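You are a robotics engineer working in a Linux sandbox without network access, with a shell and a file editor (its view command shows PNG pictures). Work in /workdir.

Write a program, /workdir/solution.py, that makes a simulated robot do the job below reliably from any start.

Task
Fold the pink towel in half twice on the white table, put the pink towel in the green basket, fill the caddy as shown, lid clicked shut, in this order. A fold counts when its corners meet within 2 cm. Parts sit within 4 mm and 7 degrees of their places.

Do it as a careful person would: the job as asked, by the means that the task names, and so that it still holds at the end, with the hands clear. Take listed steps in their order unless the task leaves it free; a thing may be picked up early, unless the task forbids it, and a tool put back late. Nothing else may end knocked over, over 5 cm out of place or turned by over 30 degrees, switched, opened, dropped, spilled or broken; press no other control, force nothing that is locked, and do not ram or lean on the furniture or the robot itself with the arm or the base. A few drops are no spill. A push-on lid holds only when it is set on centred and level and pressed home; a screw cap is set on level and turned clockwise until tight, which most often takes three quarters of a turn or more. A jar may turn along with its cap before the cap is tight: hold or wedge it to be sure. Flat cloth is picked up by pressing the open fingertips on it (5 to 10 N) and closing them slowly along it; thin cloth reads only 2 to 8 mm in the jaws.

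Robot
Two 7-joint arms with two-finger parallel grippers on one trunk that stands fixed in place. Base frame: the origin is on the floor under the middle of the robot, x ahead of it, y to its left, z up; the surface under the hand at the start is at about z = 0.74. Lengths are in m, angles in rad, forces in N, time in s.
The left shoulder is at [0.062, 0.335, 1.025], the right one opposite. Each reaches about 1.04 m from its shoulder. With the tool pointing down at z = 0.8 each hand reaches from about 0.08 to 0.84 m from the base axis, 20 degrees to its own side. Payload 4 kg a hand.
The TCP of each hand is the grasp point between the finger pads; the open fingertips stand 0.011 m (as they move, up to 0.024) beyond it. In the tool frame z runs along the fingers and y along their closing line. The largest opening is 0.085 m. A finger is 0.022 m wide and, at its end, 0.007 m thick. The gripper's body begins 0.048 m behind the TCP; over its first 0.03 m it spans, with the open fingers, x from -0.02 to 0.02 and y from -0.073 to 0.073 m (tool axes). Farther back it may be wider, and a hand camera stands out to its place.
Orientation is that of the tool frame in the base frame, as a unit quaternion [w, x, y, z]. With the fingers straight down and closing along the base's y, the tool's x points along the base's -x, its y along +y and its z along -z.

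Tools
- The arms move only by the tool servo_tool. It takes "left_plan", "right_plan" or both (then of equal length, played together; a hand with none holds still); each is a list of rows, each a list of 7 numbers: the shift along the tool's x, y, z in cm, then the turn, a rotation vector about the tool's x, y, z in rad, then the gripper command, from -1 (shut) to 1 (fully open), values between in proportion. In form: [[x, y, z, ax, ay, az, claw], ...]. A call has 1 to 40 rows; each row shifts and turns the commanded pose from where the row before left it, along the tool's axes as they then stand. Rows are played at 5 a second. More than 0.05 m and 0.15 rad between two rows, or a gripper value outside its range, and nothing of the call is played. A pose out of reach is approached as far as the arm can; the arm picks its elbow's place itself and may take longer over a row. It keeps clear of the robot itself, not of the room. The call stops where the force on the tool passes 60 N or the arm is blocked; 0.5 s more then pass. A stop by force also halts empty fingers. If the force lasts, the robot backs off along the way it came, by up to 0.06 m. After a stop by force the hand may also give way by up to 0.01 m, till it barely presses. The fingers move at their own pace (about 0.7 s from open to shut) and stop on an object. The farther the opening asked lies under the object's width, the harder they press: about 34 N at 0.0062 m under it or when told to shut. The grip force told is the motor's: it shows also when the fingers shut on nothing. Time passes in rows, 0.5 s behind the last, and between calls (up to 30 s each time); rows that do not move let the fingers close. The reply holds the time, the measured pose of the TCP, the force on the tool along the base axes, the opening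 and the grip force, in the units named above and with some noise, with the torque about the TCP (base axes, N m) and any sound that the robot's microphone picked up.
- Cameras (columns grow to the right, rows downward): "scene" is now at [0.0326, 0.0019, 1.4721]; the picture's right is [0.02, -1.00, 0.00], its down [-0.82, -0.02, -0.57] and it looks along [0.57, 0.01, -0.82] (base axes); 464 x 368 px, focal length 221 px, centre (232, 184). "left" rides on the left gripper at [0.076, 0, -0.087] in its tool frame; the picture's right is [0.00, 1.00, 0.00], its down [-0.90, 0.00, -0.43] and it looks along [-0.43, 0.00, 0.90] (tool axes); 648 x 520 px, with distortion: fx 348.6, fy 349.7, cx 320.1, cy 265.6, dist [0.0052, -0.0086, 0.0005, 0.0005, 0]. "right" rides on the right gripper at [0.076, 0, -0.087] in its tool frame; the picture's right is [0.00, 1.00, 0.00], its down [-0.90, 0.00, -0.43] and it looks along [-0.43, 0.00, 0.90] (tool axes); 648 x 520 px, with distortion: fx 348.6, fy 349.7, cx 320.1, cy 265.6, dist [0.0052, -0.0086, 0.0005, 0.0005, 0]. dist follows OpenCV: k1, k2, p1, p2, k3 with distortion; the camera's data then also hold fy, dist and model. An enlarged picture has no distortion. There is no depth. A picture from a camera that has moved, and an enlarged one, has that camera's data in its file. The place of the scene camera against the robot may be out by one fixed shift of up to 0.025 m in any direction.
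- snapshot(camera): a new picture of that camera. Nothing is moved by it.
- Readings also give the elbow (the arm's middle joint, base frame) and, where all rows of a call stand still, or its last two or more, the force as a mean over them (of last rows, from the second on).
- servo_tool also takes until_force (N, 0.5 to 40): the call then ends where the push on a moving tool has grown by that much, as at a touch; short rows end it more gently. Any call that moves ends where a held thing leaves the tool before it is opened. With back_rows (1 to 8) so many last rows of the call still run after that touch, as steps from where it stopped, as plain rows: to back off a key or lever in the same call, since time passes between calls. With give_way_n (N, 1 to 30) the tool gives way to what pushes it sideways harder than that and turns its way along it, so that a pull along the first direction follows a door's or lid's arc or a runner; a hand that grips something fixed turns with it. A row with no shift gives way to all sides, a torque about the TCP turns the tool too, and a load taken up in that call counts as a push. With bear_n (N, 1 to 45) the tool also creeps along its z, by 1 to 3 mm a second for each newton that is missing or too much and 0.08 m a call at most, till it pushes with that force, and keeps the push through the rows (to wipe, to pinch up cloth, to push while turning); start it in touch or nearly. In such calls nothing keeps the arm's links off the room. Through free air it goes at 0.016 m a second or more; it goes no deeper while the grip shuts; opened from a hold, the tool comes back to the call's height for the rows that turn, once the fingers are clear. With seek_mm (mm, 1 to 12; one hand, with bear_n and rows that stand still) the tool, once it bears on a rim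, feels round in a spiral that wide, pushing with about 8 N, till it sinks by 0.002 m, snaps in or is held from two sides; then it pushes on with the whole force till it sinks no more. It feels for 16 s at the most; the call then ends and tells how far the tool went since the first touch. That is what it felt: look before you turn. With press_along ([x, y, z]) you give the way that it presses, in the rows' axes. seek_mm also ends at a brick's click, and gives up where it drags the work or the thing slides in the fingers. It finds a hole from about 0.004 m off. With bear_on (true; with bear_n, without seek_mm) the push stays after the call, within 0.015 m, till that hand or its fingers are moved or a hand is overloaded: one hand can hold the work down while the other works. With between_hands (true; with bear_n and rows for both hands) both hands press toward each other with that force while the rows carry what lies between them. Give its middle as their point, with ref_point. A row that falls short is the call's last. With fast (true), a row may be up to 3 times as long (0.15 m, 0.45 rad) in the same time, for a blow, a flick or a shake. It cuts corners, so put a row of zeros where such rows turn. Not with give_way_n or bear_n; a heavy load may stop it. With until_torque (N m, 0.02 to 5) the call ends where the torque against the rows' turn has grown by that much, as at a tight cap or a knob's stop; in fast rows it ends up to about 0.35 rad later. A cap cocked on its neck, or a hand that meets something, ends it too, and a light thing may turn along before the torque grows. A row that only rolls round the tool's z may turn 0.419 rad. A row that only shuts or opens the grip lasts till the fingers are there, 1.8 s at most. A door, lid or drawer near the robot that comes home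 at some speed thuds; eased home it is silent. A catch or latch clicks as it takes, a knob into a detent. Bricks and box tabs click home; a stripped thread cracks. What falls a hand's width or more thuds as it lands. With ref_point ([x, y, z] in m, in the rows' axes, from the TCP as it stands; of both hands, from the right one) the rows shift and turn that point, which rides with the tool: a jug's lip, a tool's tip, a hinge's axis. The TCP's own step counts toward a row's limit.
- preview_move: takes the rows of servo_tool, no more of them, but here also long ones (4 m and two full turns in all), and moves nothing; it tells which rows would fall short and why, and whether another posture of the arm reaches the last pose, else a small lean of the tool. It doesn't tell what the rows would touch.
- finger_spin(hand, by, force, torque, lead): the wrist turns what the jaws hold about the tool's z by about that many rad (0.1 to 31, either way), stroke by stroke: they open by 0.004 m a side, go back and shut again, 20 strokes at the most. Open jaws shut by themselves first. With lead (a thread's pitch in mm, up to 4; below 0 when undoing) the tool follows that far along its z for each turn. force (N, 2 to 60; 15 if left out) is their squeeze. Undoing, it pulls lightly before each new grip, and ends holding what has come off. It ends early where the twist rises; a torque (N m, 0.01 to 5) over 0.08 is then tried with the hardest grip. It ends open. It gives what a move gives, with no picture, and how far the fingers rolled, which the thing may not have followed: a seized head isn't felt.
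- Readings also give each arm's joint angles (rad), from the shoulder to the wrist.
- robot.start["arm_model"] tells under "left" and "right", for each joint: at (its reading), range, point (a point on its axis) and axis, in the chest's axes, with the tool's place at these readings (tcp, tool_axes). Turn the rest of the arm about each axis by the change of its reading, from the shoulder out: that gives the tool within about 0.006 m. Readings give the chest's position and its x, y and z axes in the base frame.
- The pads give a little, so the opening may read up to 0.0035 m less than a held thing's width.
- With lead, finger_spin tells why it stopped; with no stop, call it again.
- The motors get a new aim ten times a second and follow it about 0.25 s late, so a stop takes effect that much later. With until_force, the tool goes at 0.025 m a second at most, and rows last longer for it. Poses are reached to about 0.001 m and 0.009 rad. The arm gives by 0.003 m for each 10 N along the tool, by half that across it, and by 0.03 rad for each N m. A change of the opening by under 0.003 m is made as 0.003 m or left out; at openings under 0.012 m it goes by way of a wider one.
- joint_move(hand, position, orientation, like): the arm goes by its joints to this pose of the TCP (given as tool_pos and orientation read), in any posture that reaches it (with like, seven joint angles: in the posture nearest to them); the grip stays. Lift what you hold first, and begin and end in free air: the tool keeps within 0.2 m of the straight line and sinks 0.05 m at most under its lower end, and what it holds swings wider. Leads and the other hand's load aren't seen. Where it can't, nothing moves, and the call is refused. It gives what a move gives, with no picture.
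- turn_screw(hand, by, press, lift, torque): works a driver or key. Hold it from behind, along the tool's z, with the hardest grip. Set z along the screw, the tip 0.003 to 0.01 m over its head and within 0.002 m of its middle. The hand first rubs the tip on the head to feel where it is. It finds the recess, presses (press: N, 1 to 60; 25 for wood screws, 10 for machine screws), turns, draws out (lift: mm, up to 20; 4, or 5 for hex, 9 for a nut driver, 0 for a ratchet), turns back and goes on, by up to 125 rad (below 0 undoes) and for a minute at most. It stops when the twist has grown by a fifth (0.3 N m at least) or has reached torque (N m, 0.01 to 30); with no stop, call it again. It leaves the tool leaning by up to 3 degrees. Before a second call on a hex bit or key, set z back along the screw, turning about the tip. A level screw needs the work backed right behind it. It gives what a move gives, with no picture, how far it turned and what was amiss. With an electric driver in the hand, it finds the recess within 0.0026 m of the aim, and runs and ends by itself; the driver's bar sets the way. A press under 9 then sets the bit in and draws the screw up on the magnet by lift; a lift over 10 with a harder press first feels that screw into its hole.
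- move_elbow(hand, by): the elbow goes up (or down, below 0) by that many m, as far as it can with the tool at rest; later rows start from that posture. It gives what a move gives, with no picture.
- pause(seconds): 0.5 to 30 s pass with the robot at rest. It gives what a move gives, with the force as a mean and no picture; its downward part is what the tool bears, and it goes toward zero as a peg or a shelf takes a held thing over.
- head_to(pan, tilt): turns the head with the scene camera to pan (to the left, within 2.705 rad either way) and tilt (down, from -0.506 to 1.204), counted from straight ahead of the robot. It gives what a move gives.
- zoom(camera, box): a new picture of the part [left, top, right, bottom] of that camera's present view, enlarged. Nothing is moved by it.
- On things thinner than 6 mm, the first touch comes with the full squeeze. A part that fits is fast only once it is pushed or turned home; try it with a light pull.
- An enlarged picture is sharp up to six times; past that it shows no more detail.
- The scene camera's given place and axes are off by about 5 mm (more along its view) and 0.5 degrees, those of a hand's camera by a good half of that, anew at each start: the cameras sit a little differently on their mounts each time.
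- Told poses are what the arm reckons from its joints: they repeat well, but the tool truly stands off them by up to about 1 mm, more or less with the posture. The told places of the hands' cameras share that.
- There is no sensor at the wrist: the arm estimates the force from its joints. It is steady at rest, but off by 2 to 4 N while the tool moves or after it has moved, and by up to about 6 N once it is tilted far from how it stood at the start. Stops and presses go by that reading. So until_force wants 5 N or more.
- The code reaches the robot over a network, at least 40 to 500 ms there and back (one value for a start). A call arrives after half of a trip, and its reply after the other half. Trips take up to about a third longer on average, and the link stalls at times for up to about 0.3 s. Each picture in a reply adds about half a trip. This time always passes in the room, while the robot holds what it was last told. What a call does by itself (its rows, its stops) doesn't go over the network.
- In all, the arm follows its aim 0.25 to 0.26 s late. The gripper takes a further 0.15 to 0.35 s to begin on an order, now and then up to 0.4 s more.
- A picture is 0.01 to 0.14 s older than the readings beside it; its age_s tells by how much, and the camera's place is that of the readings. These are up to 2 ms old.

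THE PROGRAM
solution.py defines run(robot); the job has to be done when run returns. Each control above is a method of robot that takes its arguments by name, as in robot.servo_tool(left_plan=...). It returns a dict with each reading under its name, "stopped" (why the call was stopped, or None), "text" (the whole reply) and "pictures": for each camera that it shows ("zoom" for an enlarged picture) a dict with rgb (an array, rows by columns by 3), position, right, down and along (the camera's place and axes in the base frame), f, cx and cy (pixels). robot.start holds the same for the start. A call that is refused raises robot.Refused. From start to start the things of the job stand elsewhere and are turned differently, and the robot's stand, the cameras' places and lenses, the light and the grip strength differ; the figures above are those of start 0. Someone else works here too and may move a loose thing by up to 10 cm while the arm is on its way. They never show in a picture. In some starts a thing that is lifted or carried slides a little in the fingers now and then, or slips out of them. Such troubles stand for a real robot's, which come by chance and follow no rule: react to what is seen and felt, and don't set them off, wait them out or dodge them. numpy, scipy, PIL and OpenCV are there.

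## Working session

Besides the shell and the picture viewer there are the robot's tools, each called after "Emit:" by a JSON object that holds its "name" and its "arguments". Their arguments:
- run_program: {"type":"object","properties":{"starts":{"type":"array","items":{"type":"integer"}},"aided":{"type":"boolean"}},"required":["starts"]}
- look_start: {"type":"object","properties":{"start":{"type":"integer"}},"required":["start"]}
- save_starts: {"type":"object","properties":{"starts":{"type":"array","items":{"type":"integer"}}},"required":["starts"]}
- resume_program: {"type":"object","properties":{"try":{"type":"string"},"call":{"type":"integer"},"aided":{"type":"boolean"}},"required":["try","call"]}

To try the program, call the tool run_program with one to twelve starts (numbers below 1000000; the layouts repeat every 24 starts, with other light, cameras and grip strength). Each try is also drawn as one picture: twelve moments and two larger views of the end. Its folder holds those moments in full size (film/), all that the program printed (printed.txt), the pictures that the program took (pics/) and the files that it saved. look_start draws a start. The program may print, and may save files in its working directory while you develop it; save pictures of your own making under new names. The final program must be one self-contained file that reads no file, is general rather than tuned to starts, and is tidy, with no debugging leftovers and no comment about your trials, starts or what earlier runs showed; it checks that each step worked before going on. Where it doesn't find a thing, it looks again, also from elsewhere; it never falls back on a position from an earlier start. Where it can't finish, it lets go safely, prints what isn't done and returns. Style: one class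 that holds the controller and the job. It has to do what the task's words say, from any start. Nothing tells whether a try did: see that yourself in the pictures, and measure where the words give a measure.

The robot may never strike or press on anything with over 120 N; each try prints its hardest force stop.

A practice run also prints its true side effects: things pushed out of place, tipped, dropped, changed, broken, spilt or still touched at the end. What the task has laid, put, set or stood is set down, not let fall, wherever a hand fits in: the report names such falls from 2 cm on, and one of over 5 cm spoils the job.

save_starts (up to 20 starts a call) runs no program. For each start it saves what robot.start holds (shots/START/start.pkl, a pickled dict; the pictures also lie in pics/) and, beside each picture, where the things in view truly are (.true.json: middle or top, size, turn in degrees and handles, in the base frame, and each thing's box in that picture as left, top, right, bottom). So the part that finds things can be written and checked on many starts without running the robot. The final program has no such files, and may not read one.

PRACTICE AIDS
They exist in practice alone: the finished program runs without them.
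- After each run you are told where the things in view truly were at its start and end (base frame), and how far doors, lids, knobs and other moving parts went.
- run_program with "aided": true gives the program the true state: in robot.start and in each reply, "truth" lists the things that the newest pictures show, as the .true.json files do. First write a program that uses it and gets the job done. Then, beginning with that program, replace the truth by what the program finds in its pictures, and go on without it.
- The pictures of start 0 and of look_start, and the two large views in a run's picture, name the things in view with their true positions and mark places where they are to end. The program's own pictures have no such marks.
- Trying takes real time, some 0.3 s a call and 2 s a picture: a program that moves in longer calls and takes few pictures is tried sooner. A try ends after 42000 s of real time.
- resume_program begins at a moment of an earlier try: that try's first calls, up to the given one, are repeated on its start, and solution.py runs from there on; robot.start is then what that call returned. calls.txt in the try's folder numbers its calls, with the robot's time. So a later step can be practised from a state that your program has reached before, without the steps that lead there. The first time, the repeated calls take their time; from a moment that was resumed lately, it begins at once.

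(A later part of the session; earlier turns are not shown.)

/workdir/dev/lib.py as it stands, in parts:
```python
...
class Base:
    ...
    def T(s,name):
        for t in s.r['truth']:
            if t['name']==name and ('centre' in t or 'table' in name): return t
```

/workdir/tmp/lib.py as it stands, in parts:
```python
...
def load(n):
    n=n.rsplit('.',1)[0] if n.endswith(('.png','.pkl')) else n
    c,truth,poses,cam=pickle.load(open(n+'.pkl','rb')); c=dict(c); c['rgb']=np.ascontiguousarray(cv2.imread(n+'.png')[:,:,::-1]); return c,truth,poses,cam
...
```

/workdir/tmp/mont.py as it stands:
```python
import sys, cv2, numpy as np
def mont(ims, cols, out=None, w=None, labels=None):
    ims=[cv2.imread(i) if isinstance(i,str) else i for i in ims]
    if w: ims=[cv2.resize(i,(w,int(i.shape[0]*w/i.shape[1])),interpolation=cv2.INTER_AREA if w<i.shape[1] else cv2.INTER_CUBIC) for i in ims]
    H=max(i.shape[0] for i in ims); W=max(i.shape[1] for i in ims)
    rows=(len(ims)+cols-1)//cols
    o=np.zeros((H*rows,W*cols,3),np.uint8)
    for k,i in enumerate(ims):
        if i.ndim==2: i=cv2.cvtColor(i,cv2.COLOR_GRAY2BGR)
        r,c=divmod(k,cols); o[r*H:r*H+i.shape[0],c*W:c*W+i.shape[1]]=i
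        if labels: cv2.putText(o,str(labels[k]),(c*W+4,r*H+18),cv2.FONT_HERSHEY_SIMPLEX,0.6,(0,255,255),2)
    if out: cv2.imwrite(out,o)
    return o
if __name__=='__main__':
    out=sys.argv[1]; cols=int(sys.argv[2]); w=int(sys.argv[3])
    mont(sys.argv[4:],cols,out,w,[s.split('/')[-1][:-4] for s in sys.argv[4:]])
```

```bash
cd /workdir && ls runs/054_*/my/*check2*.png | head -30; cat tmp/lib.py; python3 - <<'E'
import json,glob
for i in range(24):
    f=glob.glob(f'shots/{i}/pics/*scene*.true.json')[0]; T=json.load(open(f)); T=T if isinstance(T,list) else T.get('things',T)
    d={t['name']:t for t in T}
    l=d.get('wash caddy leaflet'); b=d['green basket']; t=d['pink towel']
    print(i, 'leaflet', l and (l['centre'],l.get('size'),l.get('yaw')), 'front %.3f'%max(b['centre'][0]-0.109,0.29), 'towel size',t.get('size'), 'table',d['white table'].get('top'),d['white table'].get('size'))
E
```

```text
runs/054_start0/my/185_check2.png
runs/054_start0/my/192_check2.png
runs/054_start0/my/204_check2.png
runs/054_start0/my/216_check2.png
runs/054_start12/my/164_check2.png
runs/054_start12/my/171_check2.png
runs/054_start12/my/183_check2.png
runs/054_start12/my/191_check2.png
runs/054_start17/my/263_check2.png
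runs/054_start17/my/274_check2.png
runs/054_start21/my/293_check2.png
runs/054_start21/my/300_check2.png
runs/054_start21/my/312_check2.png
runs/054_start21/my/320_check2.png
runs/054_start3/my/304_check2.png
runs/054_start3/my/311_check2.png
runs/054_start3/my/323_check2.png
runs/054_start3/my/331_check2.png
runs/054_start6/my/255_check2.png
runs/054_start6/my/262_check2.png
runs/054_start6/my/274_check2.png
runs/054_start6/my/286_check2.png
import sys,glob,pickle,json,os
sys.path.insert(0,'/workdir/tmp')
src=''.join(open(f).read() for f in sorted(glob.glob('/workdir/src/[a-y]*_*.py')))
exec(compile(src,'src','exec'))
np.set_printoptions(precision=4,suppress=True,linewidth=200)
def load(n):
    n=n.rsplit('.',1)[0] if n.endswith(('.png','.pkl')) else n
    c,truth,poses,cam=pickle.load(open(n+'.pkl','rb')); c=dict(c); c['rgb']=np.ascontiguousarray(cv2.imread(n+'.png')[:,:,::-1]); return c,truth,poses,cam
def TT(truth,name):
    for t in truth or []:
        if t['name']==name and ('centre' in t or 'table' in name): return t
def save(n,rgb): cv2.imwrite(n,np.ascontiguousarray(rgb[:,:,::-1]) if rgb.ndim==3 else rgb)
def mont(ims,cols,w=None):
    ims=[np.dstack([i]*3) if i.ndim==2 else i for i in ims]
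    if w: ims=[cv2.resize(i,(w,int(i.shape[0]*w/i.shape[1])),interpolation=cv2.INTER_AREA) for i in ims]
    H=max(i.shape[0] for i in ims); W=max(i.shape[1] for i in ims); rows=-(-len(ims)//cols); o=np.zeros((rows*H,cols*W,3),np.uint8)
    for k,i in enumerate(ims): o[k//cols*H:k//cols*H+i.shape[0],k%cols*W:k%cols*W+i.shape[1]]=i
    return o
def label(im,t,y=14,c=(255,255,0)):
    im=np.ascontiguousarray(im); cv2.putText(im,str(t),(3,y),0,0.5,c,1,cv2.LINE_AA); return im
NAMES={'dish':'blue soap dish','soap':'yellow soap','lid':'soap dish lid','mug':'red tooth mug','tube':'toothpaste tube','comb':'wooden comb','brush':'orange toothbrush'}
_mv={}
def gap_at(n,hand):
    d=n.split('/my/')[0]; k=int(n.split('/my/')[1].split('_')[0])
    if d not in _mv:
        L=[]; f=open(d+'/moves.pkl','rb')
        while True:
            try: L.append(pickle.load(f))
            except EOFError: break
        _mv[d]=L
    return [m for m in _mv[d] if m[0]<k][-1][4][hand+'_opening']
def view(n,mount=None):
    p,truth,poses,cam=load(n); p=prepared(p if mount is None else remounted(p,mount)); p['truth']=truth; p['poses']=poses; p['file']=n
    if cam!='scene': p['gap']=gap_at(n,cam); p=hidden(p,[placed(poses[cam],b) for b in fingers(p['gap'])],5)
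    return p
def tpose(truth,key):
    t=TT(truth,NAMES.get(key,'wash caddy'))
    if t is None: return None
    P=standing(t['centre'],t['foot_top_z'][0],math.radians(t['yaw']))
    return (placed(P,[0,0.0025,0]),P[1]) if key=='brush' else P
def draw(p,items):
    im=p['rgb'].copy(); im[p['open']<0.5]=im[p['open']<0.5]//2+np.array([60,0,60],np.uint8)
    for key,pose in items:
        if pose is None: continue
        if key=='caddy':
            for u,v in project(p,placed(pose,CADDY_EDGES[0])): cv2.circle(im,(int(u*8),int(v*8)),6,(255,0,0),-1,cv2.LINE_AA,3)
        else:
            for pc in PARTS[key].pieces: cv2.polylines(im,[cv2.convexHull((project(p,placed(pose,pc))*8).astype(np.int32))],True,(0,255,255),1,cv2.LINE_AA,3)
    return im
def yaw_of(pose): return heading(pose[1][:,0])
0 leaflet ([0.867, -0.018, 0.873], [0.42, 0.193, 0.265], -95.0) front 0.364 towel size None table [0.73, -0.31, 0.74] [1.58, 0.8]
1 leaflet None front 0.370 towel size None table [0.73, -0.31, 0.74] [1.58, 0.8]
2 leaflet None front 0.315 towel size None table [0.68, -0.21, 0.74] [1.58, 0.8]
3 leaflet ([0.89, 0.142, 0.873], [0.42, 0.193, 0.265], -92.0) front 0.406 towel size None table [0.78, -0.11, 0.74] [1.58, 0.8]
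4 leaflet None front 0.364 towel size None table [0.73, -0.31, 0.74] [1.58, 0.8]
5 leaflet ([0.733, 0.007, 0.873], [0.42, 0.193, 0.265], -92.0) front 0.290 towel size None table [0.63, -0.26, 0.74] [1.58, 0.8]
6 leaflet None front 0.398 towel size None table [0.78, -0.26, 0.74] [1.58, 0.8]
7 leaflet ([0.845, -0.039, 0.873], [0.42, 0.193, 0.265], -89.0) front 0.307 towel size None table [0.68, -0.31, 0.74] [1.58, 0.8]
8 leaflet None front 0.413 towel size None table [0.78, -0.31, 0.74] [1.58, 0.8]
9 leaflet None front 0.396 towel size None table [0.78, -0.31, 0.74] [1.58, 0.8]
10 leaflet None front 0.347 towel size None table [0.73, -0.21, 0.74] [1.58, 0.8]
11 leaflet ([0.866, 0.01, 0.873], [0.42, 0.193, 0.265], -106.0) front 0.354 towel size None table [0.73, -0.26, 0.74] [1.58, 0.8]
12 leaflet ([0.797, -0.068, 0.873], [0.42, 0.193, 0.265], -88.0) front 0.300 towel size None table [0.68, -0.31, 0.74] [1.58, 0.8]
13 leaflet None front 0.407 towel size None table [0.78, -0.21, 0.74] [1.58, 0.8]
14 leaflet None front 0.380 towel size None table [0.73, -0.21, 0.74] [1.58, 0.8]
15 leaflet ([0.87, -0.078, 0.873], [0.42, 0.193, 0.265], -97.0) front 0.307 towel size None table [0.68, -0.31, 0.74] [1.58, 0.8]
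16 leaflet ([0.891, -0.024, 0.873], [0.42, 0.193, 0.265], -85.0) front 0.418 towel size None table [0.78, -0.31, 0.74] [1.58, 0.8]
17 leaflet None front 0.301 towel size None table [0.68, -0.01, 0.74] [1.58, 0.8]
18 leaflet None front 0.417 towel size None table [0.78, -0.01, 0.74] [1.58, 0.8]
19 leaflet None front 0.342 towel size None table [0.73, -0.26, 0.74] [1.58, 0.8]
20 leaflet None front 0.353 towel size None table [0.73, -0.31, 0.74] [1.58, 0.8]
21 leaflet None front 0.418 towel size None table [0.78, -0.31, 0.74] [1.58, 0.8]
22 leaflet None front 0.421 towel size None table [0.78, -0.31, 0.74] [1.58, 0.8]
23 leaflet ([0.81, 0.07, 0.873], [0.42, 0.193, 0.265], -73.0) front 0.290 towel size None table [0.63, -0.16, 0.74] [1.58, 0.8]
```

```bash
cd /workdir && cat src/f_parts.py src/b1_view.py
```

```text
    # ------------------------------------------------------------------ taking and moving things

    def ground(self, key, xy):
        """The height at which a thing's foot stands at a place."""
        if key in PARTS and self.caddy is not None and math.dist(seated(PARTS[key], self.caddy)[0][:2], xy[:2]) < 0.02:
            return TABLE_Z + PARTS[key].seat
        on_tray = key in PARTS and np.all(np.abs(placed(inverse(self.tray), at(xy, 0))[:2]) < TRAY / 2)
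        return TRAY_Z if on_tray else TABLE_Z

    def surroundings(self, key):
        """Points on every thing but one, by thing."""
        poses = {**self.loose, **{other: seated(PARTS[other], self.caddy) for other in self.filled}}
        return {other: placed(pose, skin(THINGS[other])) for other, pose in poses.items() if other != key}

    def seen(self, key, pictures, half):
        """A thing's pose near where it was last seen, or None if the pictures don't bear one out."""
        near = self.loose[key][0]
        if key == "caddy":
            pose, share, count = find_caddy(pictures[-1:], near, half)
            return pose if share > 0.45 and count > 70 else None
        part = PARTS[key]
        pose, belief = find_part(part, pictures, near, half, self.ground(key, near))
        if belief < 0.25:
            return None
        yaw, sway = heading(pose[1][:, 0]), 0.015 * (key == "comb")
        if part.nestle:
            yaw = heading((self.tray if self.ground(key, pose[0]) == TRAY_Z else self.loose[key])[1][:, 0])
        return part_fit(part, pictures, standing(pose[0], self.ground(key, pose[0]), yaw),
                        (0.003, 0.003, 0, sway, sway, 0.1 * (part.turns == 2)), reaches=(6, 4, 3, 3))[0]

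    def best_grip(self, key):
        """How the fingers have most room round a thing: their turn against it, their waypoint, the nearest neighbour."""
        thing, pose = THINGS[key], self.loose[key]
        others = {other: columns(points) for other, points in self.surroundings(key).items()
                  if np.linalg.norm((points - pose[0])[:, :2], axis=1).min() < 0.14}
        options = []
        for angle, offset, slack, pitch in itertools.product(
                thing.facing + np.linspace(0, 2 * math.pi, thing.turns or 16, endpoint=False),
                (0, 0.012, -0.012) if thing.turns == 2 else (0,), (0.024, 0.012),
                (0, 0.2, -0.2, 0.4, -0.4) if thing.turns == 2 else (0,)):
            yaw, tips = heading(pose[1][:, 0]) + angle, placed(pose, [offset, 0, thing.grip])
            lifted = self.reaching("right", tips + 0.06 * UP, yaw, pitch * way(yaw), thing.width, way(yaw))[:2]
            tilt, roll = np.linalg.norm(lifted[1][:2, 2]), abs(self.roll("right", *lifted))
            grip = (tips + 0.011 * tilt * UP - fingertip(thing.width) * lifted[1][:, 2], lifted[1],
                    min(thing.width + slack, FULL_OPENING))
            space, neighbour = min([(0.01, "")] + [(room(*grip, points), other) for other, points in others.items()])
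            cost = (0.3 * abs(offset) - 0.2 * slack - space + 0.025 * tilt + 0.0003 * roll
                    + max(self.posture("right", *lifted)[1], 0) + 0.2 * max(roll - WRIST_ROLL, 0))
            options.append(SimpleNamespace(cost=cost, angle=angle, grip=grip, space=space, neighbour=neighbour))
        return min(options, key=lambda option: option.cost)

    def locate(self, key):
        """Looks at a thing from the side on which the fingers will close, and from further sides if need be."""
        pose = self.loose[key]
        outward = heading(pose[0] - self.shoulder["right"])
        yaw = outward + wrap(heading(self.best_grip(key).grip[1][:, 1]) - outward, math.pi)
        for distance, angle, half in ((0.3, yaw, 0.13), (0.4, outward, 0.22), (0.4, outward + 1.2, 0.3)):
            picture = self.look("right", pose[0] + 0.5 * THINGS[key].grip * UP, distance, angle,
                                -0.2 * (key == "tube"))
            found = self.seen(key, [picture], half)
            if found is not None:
                self.loose[key] = found
                return [picture]
        raise RuntimeError(f"the {THINGS[key].name} does not stand where it can be seen")

    def close_in(self, key, aside):
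        """Brings the open fingers down round a thing; gives its turn against them, or None if it isn't between them."""
        pictures = self.locate(key)
        plan = self.best_grip(key)
        if plan.space < 0.002 and plan.neighbour in ("mug", "tube") and plan.neighbour in self.loose:
            self.set_aside(plan.neighbour)
            return None
        place, axes, opening = plan.grip
        over = max(skin(THINGS[key])[:, 2].max() - THINGS[key].grip + 0.035, 0.07) * UP
        self.swing("right", place + over, axes, opening)
        self.follow({"right": [self.within_reach(place + over, axes)]}, step=0.03)
        pictures.append(self.picture("right"))
        found = self.seen(key, pictures, 0.015)
        if found is None or math.dist(found[0][:2], self.loose[key][0][:2]) > 0.015:
            return None
        if THINGS[key].turns == 0:
            found = (found[0], self.loose[key][1])
        self.loose[key] = found
        plan = self.best_grip(key)
        place, axes, opening = plan.grip
        place = place + aside * axes[:, 1]
        self.follow({"right": [self.within_reach(place + over, axes, opening), (place + over - 0.025 * UP, axes, None)]})
        self.move("right", place, step=0.005, until_force=8)
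        if self.pose("right")[0][2] - place[2] < 0.007 and self.still_there(key, self.loose[key], pictures[-1]):
            return plan.angle
        self.shift("right", over, step=0.02)
        return None

    def still_there(self, key, pose, before):
        """Whether a new picture shows a thing in its pose about as plainly as an earlier one did."""
        picture = self.picture("right")
        if key == "caddy":
            found, share, _ = caddy_fit([picture], pose)
            return share > 0.3 and math.dist(found[0], pose[0]) < 0.008
        others = [placed(seated(PARTS[other], self.caddy), piece) for other in self.filled if other == "comb"
                  for piece in PARTS[other].pieces]
        poses = [(pose[0] + aside * self.pose("right")[1][:, 1], pose[1]) for aside in (-0.002, 0.0, 0.002)]
        now, then = (max(likeness(PARTS[key], [view], near) for near in poses)
                     for view in (hidden(picture, others), hidden(before, others)))
        return now > min(0.2, 0.5 * then - 0.1)

    def pick(self, key):
        """Takes a thing in the right hand and lifts it; gives its pose in the tool frame."""
        thing = THINGS[key]
        for aside in (0.0, 0.0, 0.004, -0.004, 0.0, 0.0):
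            angle = self.close_in(key, aside)
            if angle is None:
                continue
            self.move("right", opening=0.0, rest=1)
            gripped_at = self.pose("right")
            place, axes = composed(inverse(gripped_at), self.loose[key])
            if abs(self.gap("right") - thing.width) < 0.006:
                self.shift("right", 0.06 * UP, step=0.015)
            if self.gap("right") > 0.4 * thing.width and self.pose("right")[0][2] - self.loose[key][0][2] > thing.grip + 0.04:
                pitch = math.atan2(-axes[0, 2], -axes[2, 2])
                square = turn([0, pitch, 0]) @ tool_axes(0) @ turn([0, 0, -(thing.facing if key in PARTS else angle)])
                held = (place + thing.grip * axes[:, 2]) * [1, 0, 1] - thing.grip * square[:, 2], square
                self.loose[key] = composed(gripped_at, held)
                return held
            self.release(key)
        raise RuntimeError(f"the {thing.name} could not be gripped")

    def within_reach(self, place, axes, opening=None):
        """A waypoint of the right hand, leant a little if the arm doesn't reach it as it is."""
        opening = self.opening["right"] if opening is None else opening
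        return self.reaching("right", place + fingertip(opening) * axes[:, 2], *yaw_and_lean(axes), opening)

    def bring(self, key, held, pose, **options):
        """Takes the held thing to a pose, or till it touches, and checks that it is still in the hand."""
        self.follow({"right": [self.within_reach(*composed(pose, inverse(held)))]}, **options)
        if self.gap("right") < 0.4 * THINGS[key].width:
            self.loose[key] = standing(composed(self.pose("right"), held)[0], TABLE_Z, heading(pose[1][:, 0]))
            raise RuntimeError(f"the {THINGS[key].name} slipped")

    def convey(self, key, held, goal):
        """Carries the held thing over all that stands on the way, to above a goal."""
        start = composed(self.pose("right"), held)
        points = np.vstack([start[0], goal[0], *self.surroundings(key).values()])
        line = np.linspace(start[0], goal[0], 20)
        near = np.linalg.norm(points[:, None, :2] - line[:, :2], axis=2).min(1) < 0.1 + 0.08 * (key == "caddy")
        height = points[near, 2].max() + 0.025
        inward = 0.08 * (key == "caddy") * unit((self.shoulder["right"] - start[0]) * [1, 0, 0])
        self.bring(key, held, (at(start[0] + inward, height), start[1]), step=0.03)
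        self.bring(key, held, (at(goal[0], height), goal[1]))

    def release(self, key):
        self.move("right", opening=min(THINGS[key].width + 0.016, FULL_OPENING), rest=1)
        self.shift("right", 0.07 * UP, step=0.02)

    def set_down(self, key, held, goal):
        self.convey(key, held, goal)
        self.bring(key, held, (goal[0] + 0.05 * UP, goal[1]))
        self.bring(key, held, (goal[0] - 0.005 * UP, goal[1]), step=0.004, until_force=7 + 3 * (key == "caddy"))
        self.release(key)
        self.loose[key] = goal

    def with_retries(self, key, step):
        """Picks a thing up and does a step with it; where that fails, the thing goes back and is picked up anew."""
        for _ in range(5):
            held = self.pick(key)
            origin = self.loose[key]
            try:
                return step(held)
            except RuntimeError as setback:
                print("Trying again:", setback)
                if self.holds("right"):
                    self.set_down(key, held, origin)
                self.hands_free()
        raise RuntimeError(f"the {THINGS[key].name} is not in its place")

    def set_aside(self, key):
        """Stands a part on the free table behind the caddy's place."""
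        spots = [self.caddy_spot + [0.15, aside] for aside in (0.08, -0.02)]
        others = np.vstack(list(self.surroundings(key).values()) or [[0, 0, 0]])[:, :2]
        spot = max(spots, key=lambda xy: min(np.linalg.norm(others - xy, axis=1).min(), 0.09))
        self.with_retries(key, lambda held: self.set_down(key, held, standing(spot, TABLE_Z, -math.pi / 2)))

    def clear_lane(self):
        """Makes room for the towel: parts that stand in the lane go aside, and the basket back by a little."""
        for key in ("mug", "tube"):
            if key in self.loose and self.loose[key][0][1] > self.lane.middle[1] - 0.27:
                self.set_aside(key)
        self.park("right")
        lack = TOWEL[1] + sum(LANE_MARGINS) + 0.035 - (self.lane.left - self.lane.right)
        return self.slide_basket(min(lack, 0.095)) if lack > 0.005 else 0.0

    def slide_basket(self, by):
        """Pushes the basket to the left or the right, with both fingers against its inner wall; gives how far it went."""
        middle, size, yaw = self.basket
        side = across(way(yaw)) * np.sign(by)
        wall = middle + side * (size[1] / 2 - 0.018)
        start, end = (self.reaching("left", at(place, RIM_Z - 0.012), yaw - math.pi / 2, 0.35 * side * (by > 0),
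                                    FULL_OPENING)
                      for place in (wall - 0.012 * side, wall + [0, by]))
        self.swing("left", *start)
        self.move("left", start[0] + 0.04 * UP, start[1])
        if self.move("left", *start, step=0.005, until_force=8) is None:
            self.move("left", *end, step=0.005, until_force=15)
        self.shift("left", at(-0.006 * side, 0.06), step=0.02)
        self.find_basket(middle + [0, by])
        self.mark_lane()
        return self.basket[0][1] - middle[1]

    def move_caddy(self):
        """Takes the caddy from behind the towel to the free end of the table, where it is filled."""
        self.loose["caddy"] = standing(self.in_lane(0.22, -0.03), TABLE_Z, 0.0)
        goal = standing(self.caddy_spot, TABLE_Z, -math.pi / 2)
        self.with_retries("caddy", lambda held: self.set_down("caddy", held, goal))
        self.park("right")

    # ------------------------------------------------------------------ filling the caddy

    def measure_caddy(self):
        """Finds the caddy exactly, and how the right camera sits on its mount, from three sides."""
        self.locate("caddy")
        pose = self.loose["caddy"]
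        pictures = [self.look("right", pose[0] + CADDY[2] * UP, 0.25, yaw, 0.3) for yaw in (math.pi / 2, 0, -math.pi / 2)]
        pose, mount, share, _ = fitted(pictures, caddy_matches, (at(pose[0], TABLE_Z), pose[1]),
                                       (0.005, 0.005, 0, 0, 0, 0.05), mount_doubt=(0.003,) * 3 + (0.005,) * 3)
        if share < 0.5:
            raise RuntimeError("the caddy's edges are not clear")
        self.caddy = self.loose["caddy"] = pose
        self.mount["right"] += mount

    def watch_caddy(self, picture):
        """Notes where the caddy is now; it looks all over the picture if the caddy has moved."""
        pose, share, count = caddy_fit([picture], self.caddy, self.filled)
        if share < 0.5:
            pose, share, count = max((pose, share, count), find_caddy([picture], self.caddy[0], 0.12, self.filled),
                                     key=lambda candidate: candidate[1] * candidate[2])
        if share < 0.35 or count < 20:
            return False
        self.caddy = self.loose["caddy"] = (at(pose[0], TABLE_Z), pose[1])
        return True

    def in_hand(self, key, held):
        """The held part's pose in the tool frame as a new picture shows it, which also shows the caddy."""
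        part, picture, tool = PARTS[key], self.picture("right"), self.pose("right")
        before = [placed(seated(PARTS[other], self.caddy), piece) for other in self.filled for piece in PARTS[other].pieces
                  if (PARTS[other].place - part.place) @ way(part.facing) > 0.02]
        slid, shifted = (part_fit(part, [hidden(picture, before)], composed(tool, held),
                                  (play, 0.0005, 0.004, 0.003, 0.006 * (part.grip > 0.05), 0.01),
                                  pivot=tool, reaches=(14, 8, 5, 3, 3)) for play in (0.0, 0.005))
        pose, _, share, _ = shifted if shifted[2] > slid[2] + 0.15 else slid
        self.watch_caddy(hidden(picture, [placed(pose, piece) for piece in part.pieces], 6))
        return composed(inverse(tool), pose) if share > 0.3 else held, picture

    def over_place(self, key, height, ahead=0.0, aside=0.0):
        """The pose of a part over its place in the caddy; ahead counts towards the camera."""
        part = PARTS[key]
        return composed(self.caddy, (at(part.place + ahead * way(part.facing) + [0, aside], height),
                                     turn([-0.012 * part.nestle, 0, 0])))

    def insert(self, key, held):
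        """Sets the held part into its place; where it meets the rim, it is lifted and tried a little further on."""
        part = PARTS[key]
        self.convey(key, held, self.over_place(key, 0.07))
        for height in (0.05, 0.016):
            held = self.in_hand(key, held)[0]
            self.bring(key, held, self.over_place(key, max(composed(self.pose("right"), held)[0][2] - TABLE_Z - 0.02, 0)))
            self.bring(key, held, self.over_place(key, part.rim + height), step=0.005 + 0.02 * (height > 0.02))
        for ahead in (0.0, 0.0, 0.002, -0.002, 0.004, -0.004, 0.006, -0.006):
            held = self.in_hand(key, held)[0]
            self.bring(key, held, self.over_place(key, part.rim + 0.01, ahead), step=0.004)
            if part.nestle:
                self.bring(key, held, self.over_place(key, part.seat + 0.012, ahead), step=0.002, until_force=7)
            if not part.nestle or composed(self.pose("right"), held)[0][2] < TABLE_Z + part.seat + 0.016:
                if part.nestle:
                    self.bring(key, held, self.over_place(key, part.seat + 0.011, ahead, 0.0022 * part.nestle))
                self.bring(key, held, self.over_place(key, part.seat - 0.008, ahead, 0.0022 * part.nestle),
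                           step=0.002, until_force=7)
                held, picture = self.in_hand(key, held)
                if composed(self.pose("right"), held)[0][2] < TABLE_Z + (part.rim + part.seat) / 2:
                    self.release(key)
                    return picture
            self.bring(key, held, self.over_place(key, part.rim + 0.016, ahead), step=0.005)
        raise RuntimeError(f"the {part.name} does not go in")

    def press_lid(self):
        """Presses the lid home with the fingertips, till it clicks."""
        self.move("right", opening=0.02)
        place, axes, _ = self.reaching("right", self.over_place("lid", PARTS["lid"].seat + 0.029)[0],
                                       heading(self.caddy[1][:, 0]), opening=0.02)
        self.move("right", place, axes, step=0.02)
        self.move("right", place - 0.025 * UP, step=0.001, until_force=40)
        if "snap" not in self.heard:
            self.move("right", place - 0.022 * UP, step=0.001)
        self.move("right", place + 0.06 * UP, step=0.02)
        self.move("right", place + 0.06 * UP)
        if "snap" not in self.heard:
            raise RuntimeError("the lid did not click")

    def check_seat(self, key, before):
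        """Checks that a part that was let go has stayed in its place, and measures those that have play there."""
        part = PARTS[key]
        goal = self.loose[key] = seated(part, self.caddy)
        if not self.still_there(key, goal, before):
            raise RuntimeError(f"the {part.name} does not sit in its place")
        if part.cover == 1:
            pose, _, share, _ = part_fit(part, [self.picture("right")], goal, (0.004, 0.004, 0, 0, 0, 0.1 * part.turns))
            if share > 0.5 and (math.dist(pose[0], goal[0]) > 0.0037 or pose[1][:, 0] @ goal[1][:, 0] < math.cos(0.11)):
                self.loose[key] = pose
                raise RuntimeError(f"the {part.name} sits askew")

    def fill(self, key):
        def step(held):
            self.heard = ""
            self.check_seat(key, self.insert(key, held))
            if key == "lid":
                self.press_lid()

        if key not in self.loose and self.find_parts([key], self.tray[0][:2], 0.3):
            raise RuntimeError(f"the {PARTS[key].name} is not to be found")
        self.with_retries(key, step)
        del self.loose[key]
        self.filled.append(key)

def camera_axes(picture):
    return np.array([picture["right"], picture["down"], picture["along"]], float)


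def lens(picture):
    matrix = np.array([[picture["f"], 0, picture["cx"]], [0, picture.get("fy", picture["f"]), picture["cy"]], [0, 0, 1]])
    return matrix, np.array(picture.get("dist", [0.0] * 5), float)


def project(picture, points):
    """Pixels of points of the base frame; what lies behind the camera falls far outside the picture."""
    local = (np.asarray(points, float) - picture["position"]) @ camera_axes(picture).T
    matrix, (k1, k2, p1, p2, k3) = lens(picture)
    x, y = (np.clip(local[..., i] / np.maximum(local[..., 2], 1e-4), -2, 2) for i in (0, 1))
    r2 = x * x + y * y
    radial = 1 + r2 * (k1 + r2 * (k2 + r2 * k3))
    x, y = (x * radial + 2 * p1 * x * y + p2 * (r2 + 2 * x * x), y * radial + p1 * (r2 + 2 * y * y) + 2 * p2 * x * y)
    pixels = np.stack([x * matrix[0, 0] + matrix[0, 2], y * matrix[1, 1] + matrix[1, 2]], -1)
    pixels[(local[..., 2] < 0.01) | (r2 > 3)] = -1e4
    return pixels


def rays(picture, pixels):
    flat = cv2.undistortPoints(np.asarray(pixels, float).reshape(-1, 1, 2), *lens(picture)).reshape(-1, 2)
    return np.column_stack([flat, np.ones(len(flat))]) @ camera_axes(picture)


def on_plane(picture, pixels, z):
    lines = rays(picture, pixels)
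    return picture["position"] + lines * ((z - picture["position"][2]) / np.minimum(lines[:, 2], -1e-3))[:, None]


def sample(image, pixels, outside=0):
    """The image's values at pixels (rows by columns by 2)."""
    pixels = np.asarray(pixels, np.float32)
    return cv2.remap(image, pixels[..., 0], pixels[..., 1], cv2.INTER_LINEAR, borderValue=(outside,) * 3)
```

```bash
cd /workdir && python3 tmp/mont.py tmp/m.png 3 600 runs/054_start0/my/192_check2.png runs/054_start12/my/171_check2.png runs/054_start21/my/300_check2.png runs/054_start3/my/311_check2.png runs/054_start6/my/262_check2.png runs/057_start0/my/061_transfer.png; sed -n 40,120p src/b1_view.py
```

```text
(no output)
```

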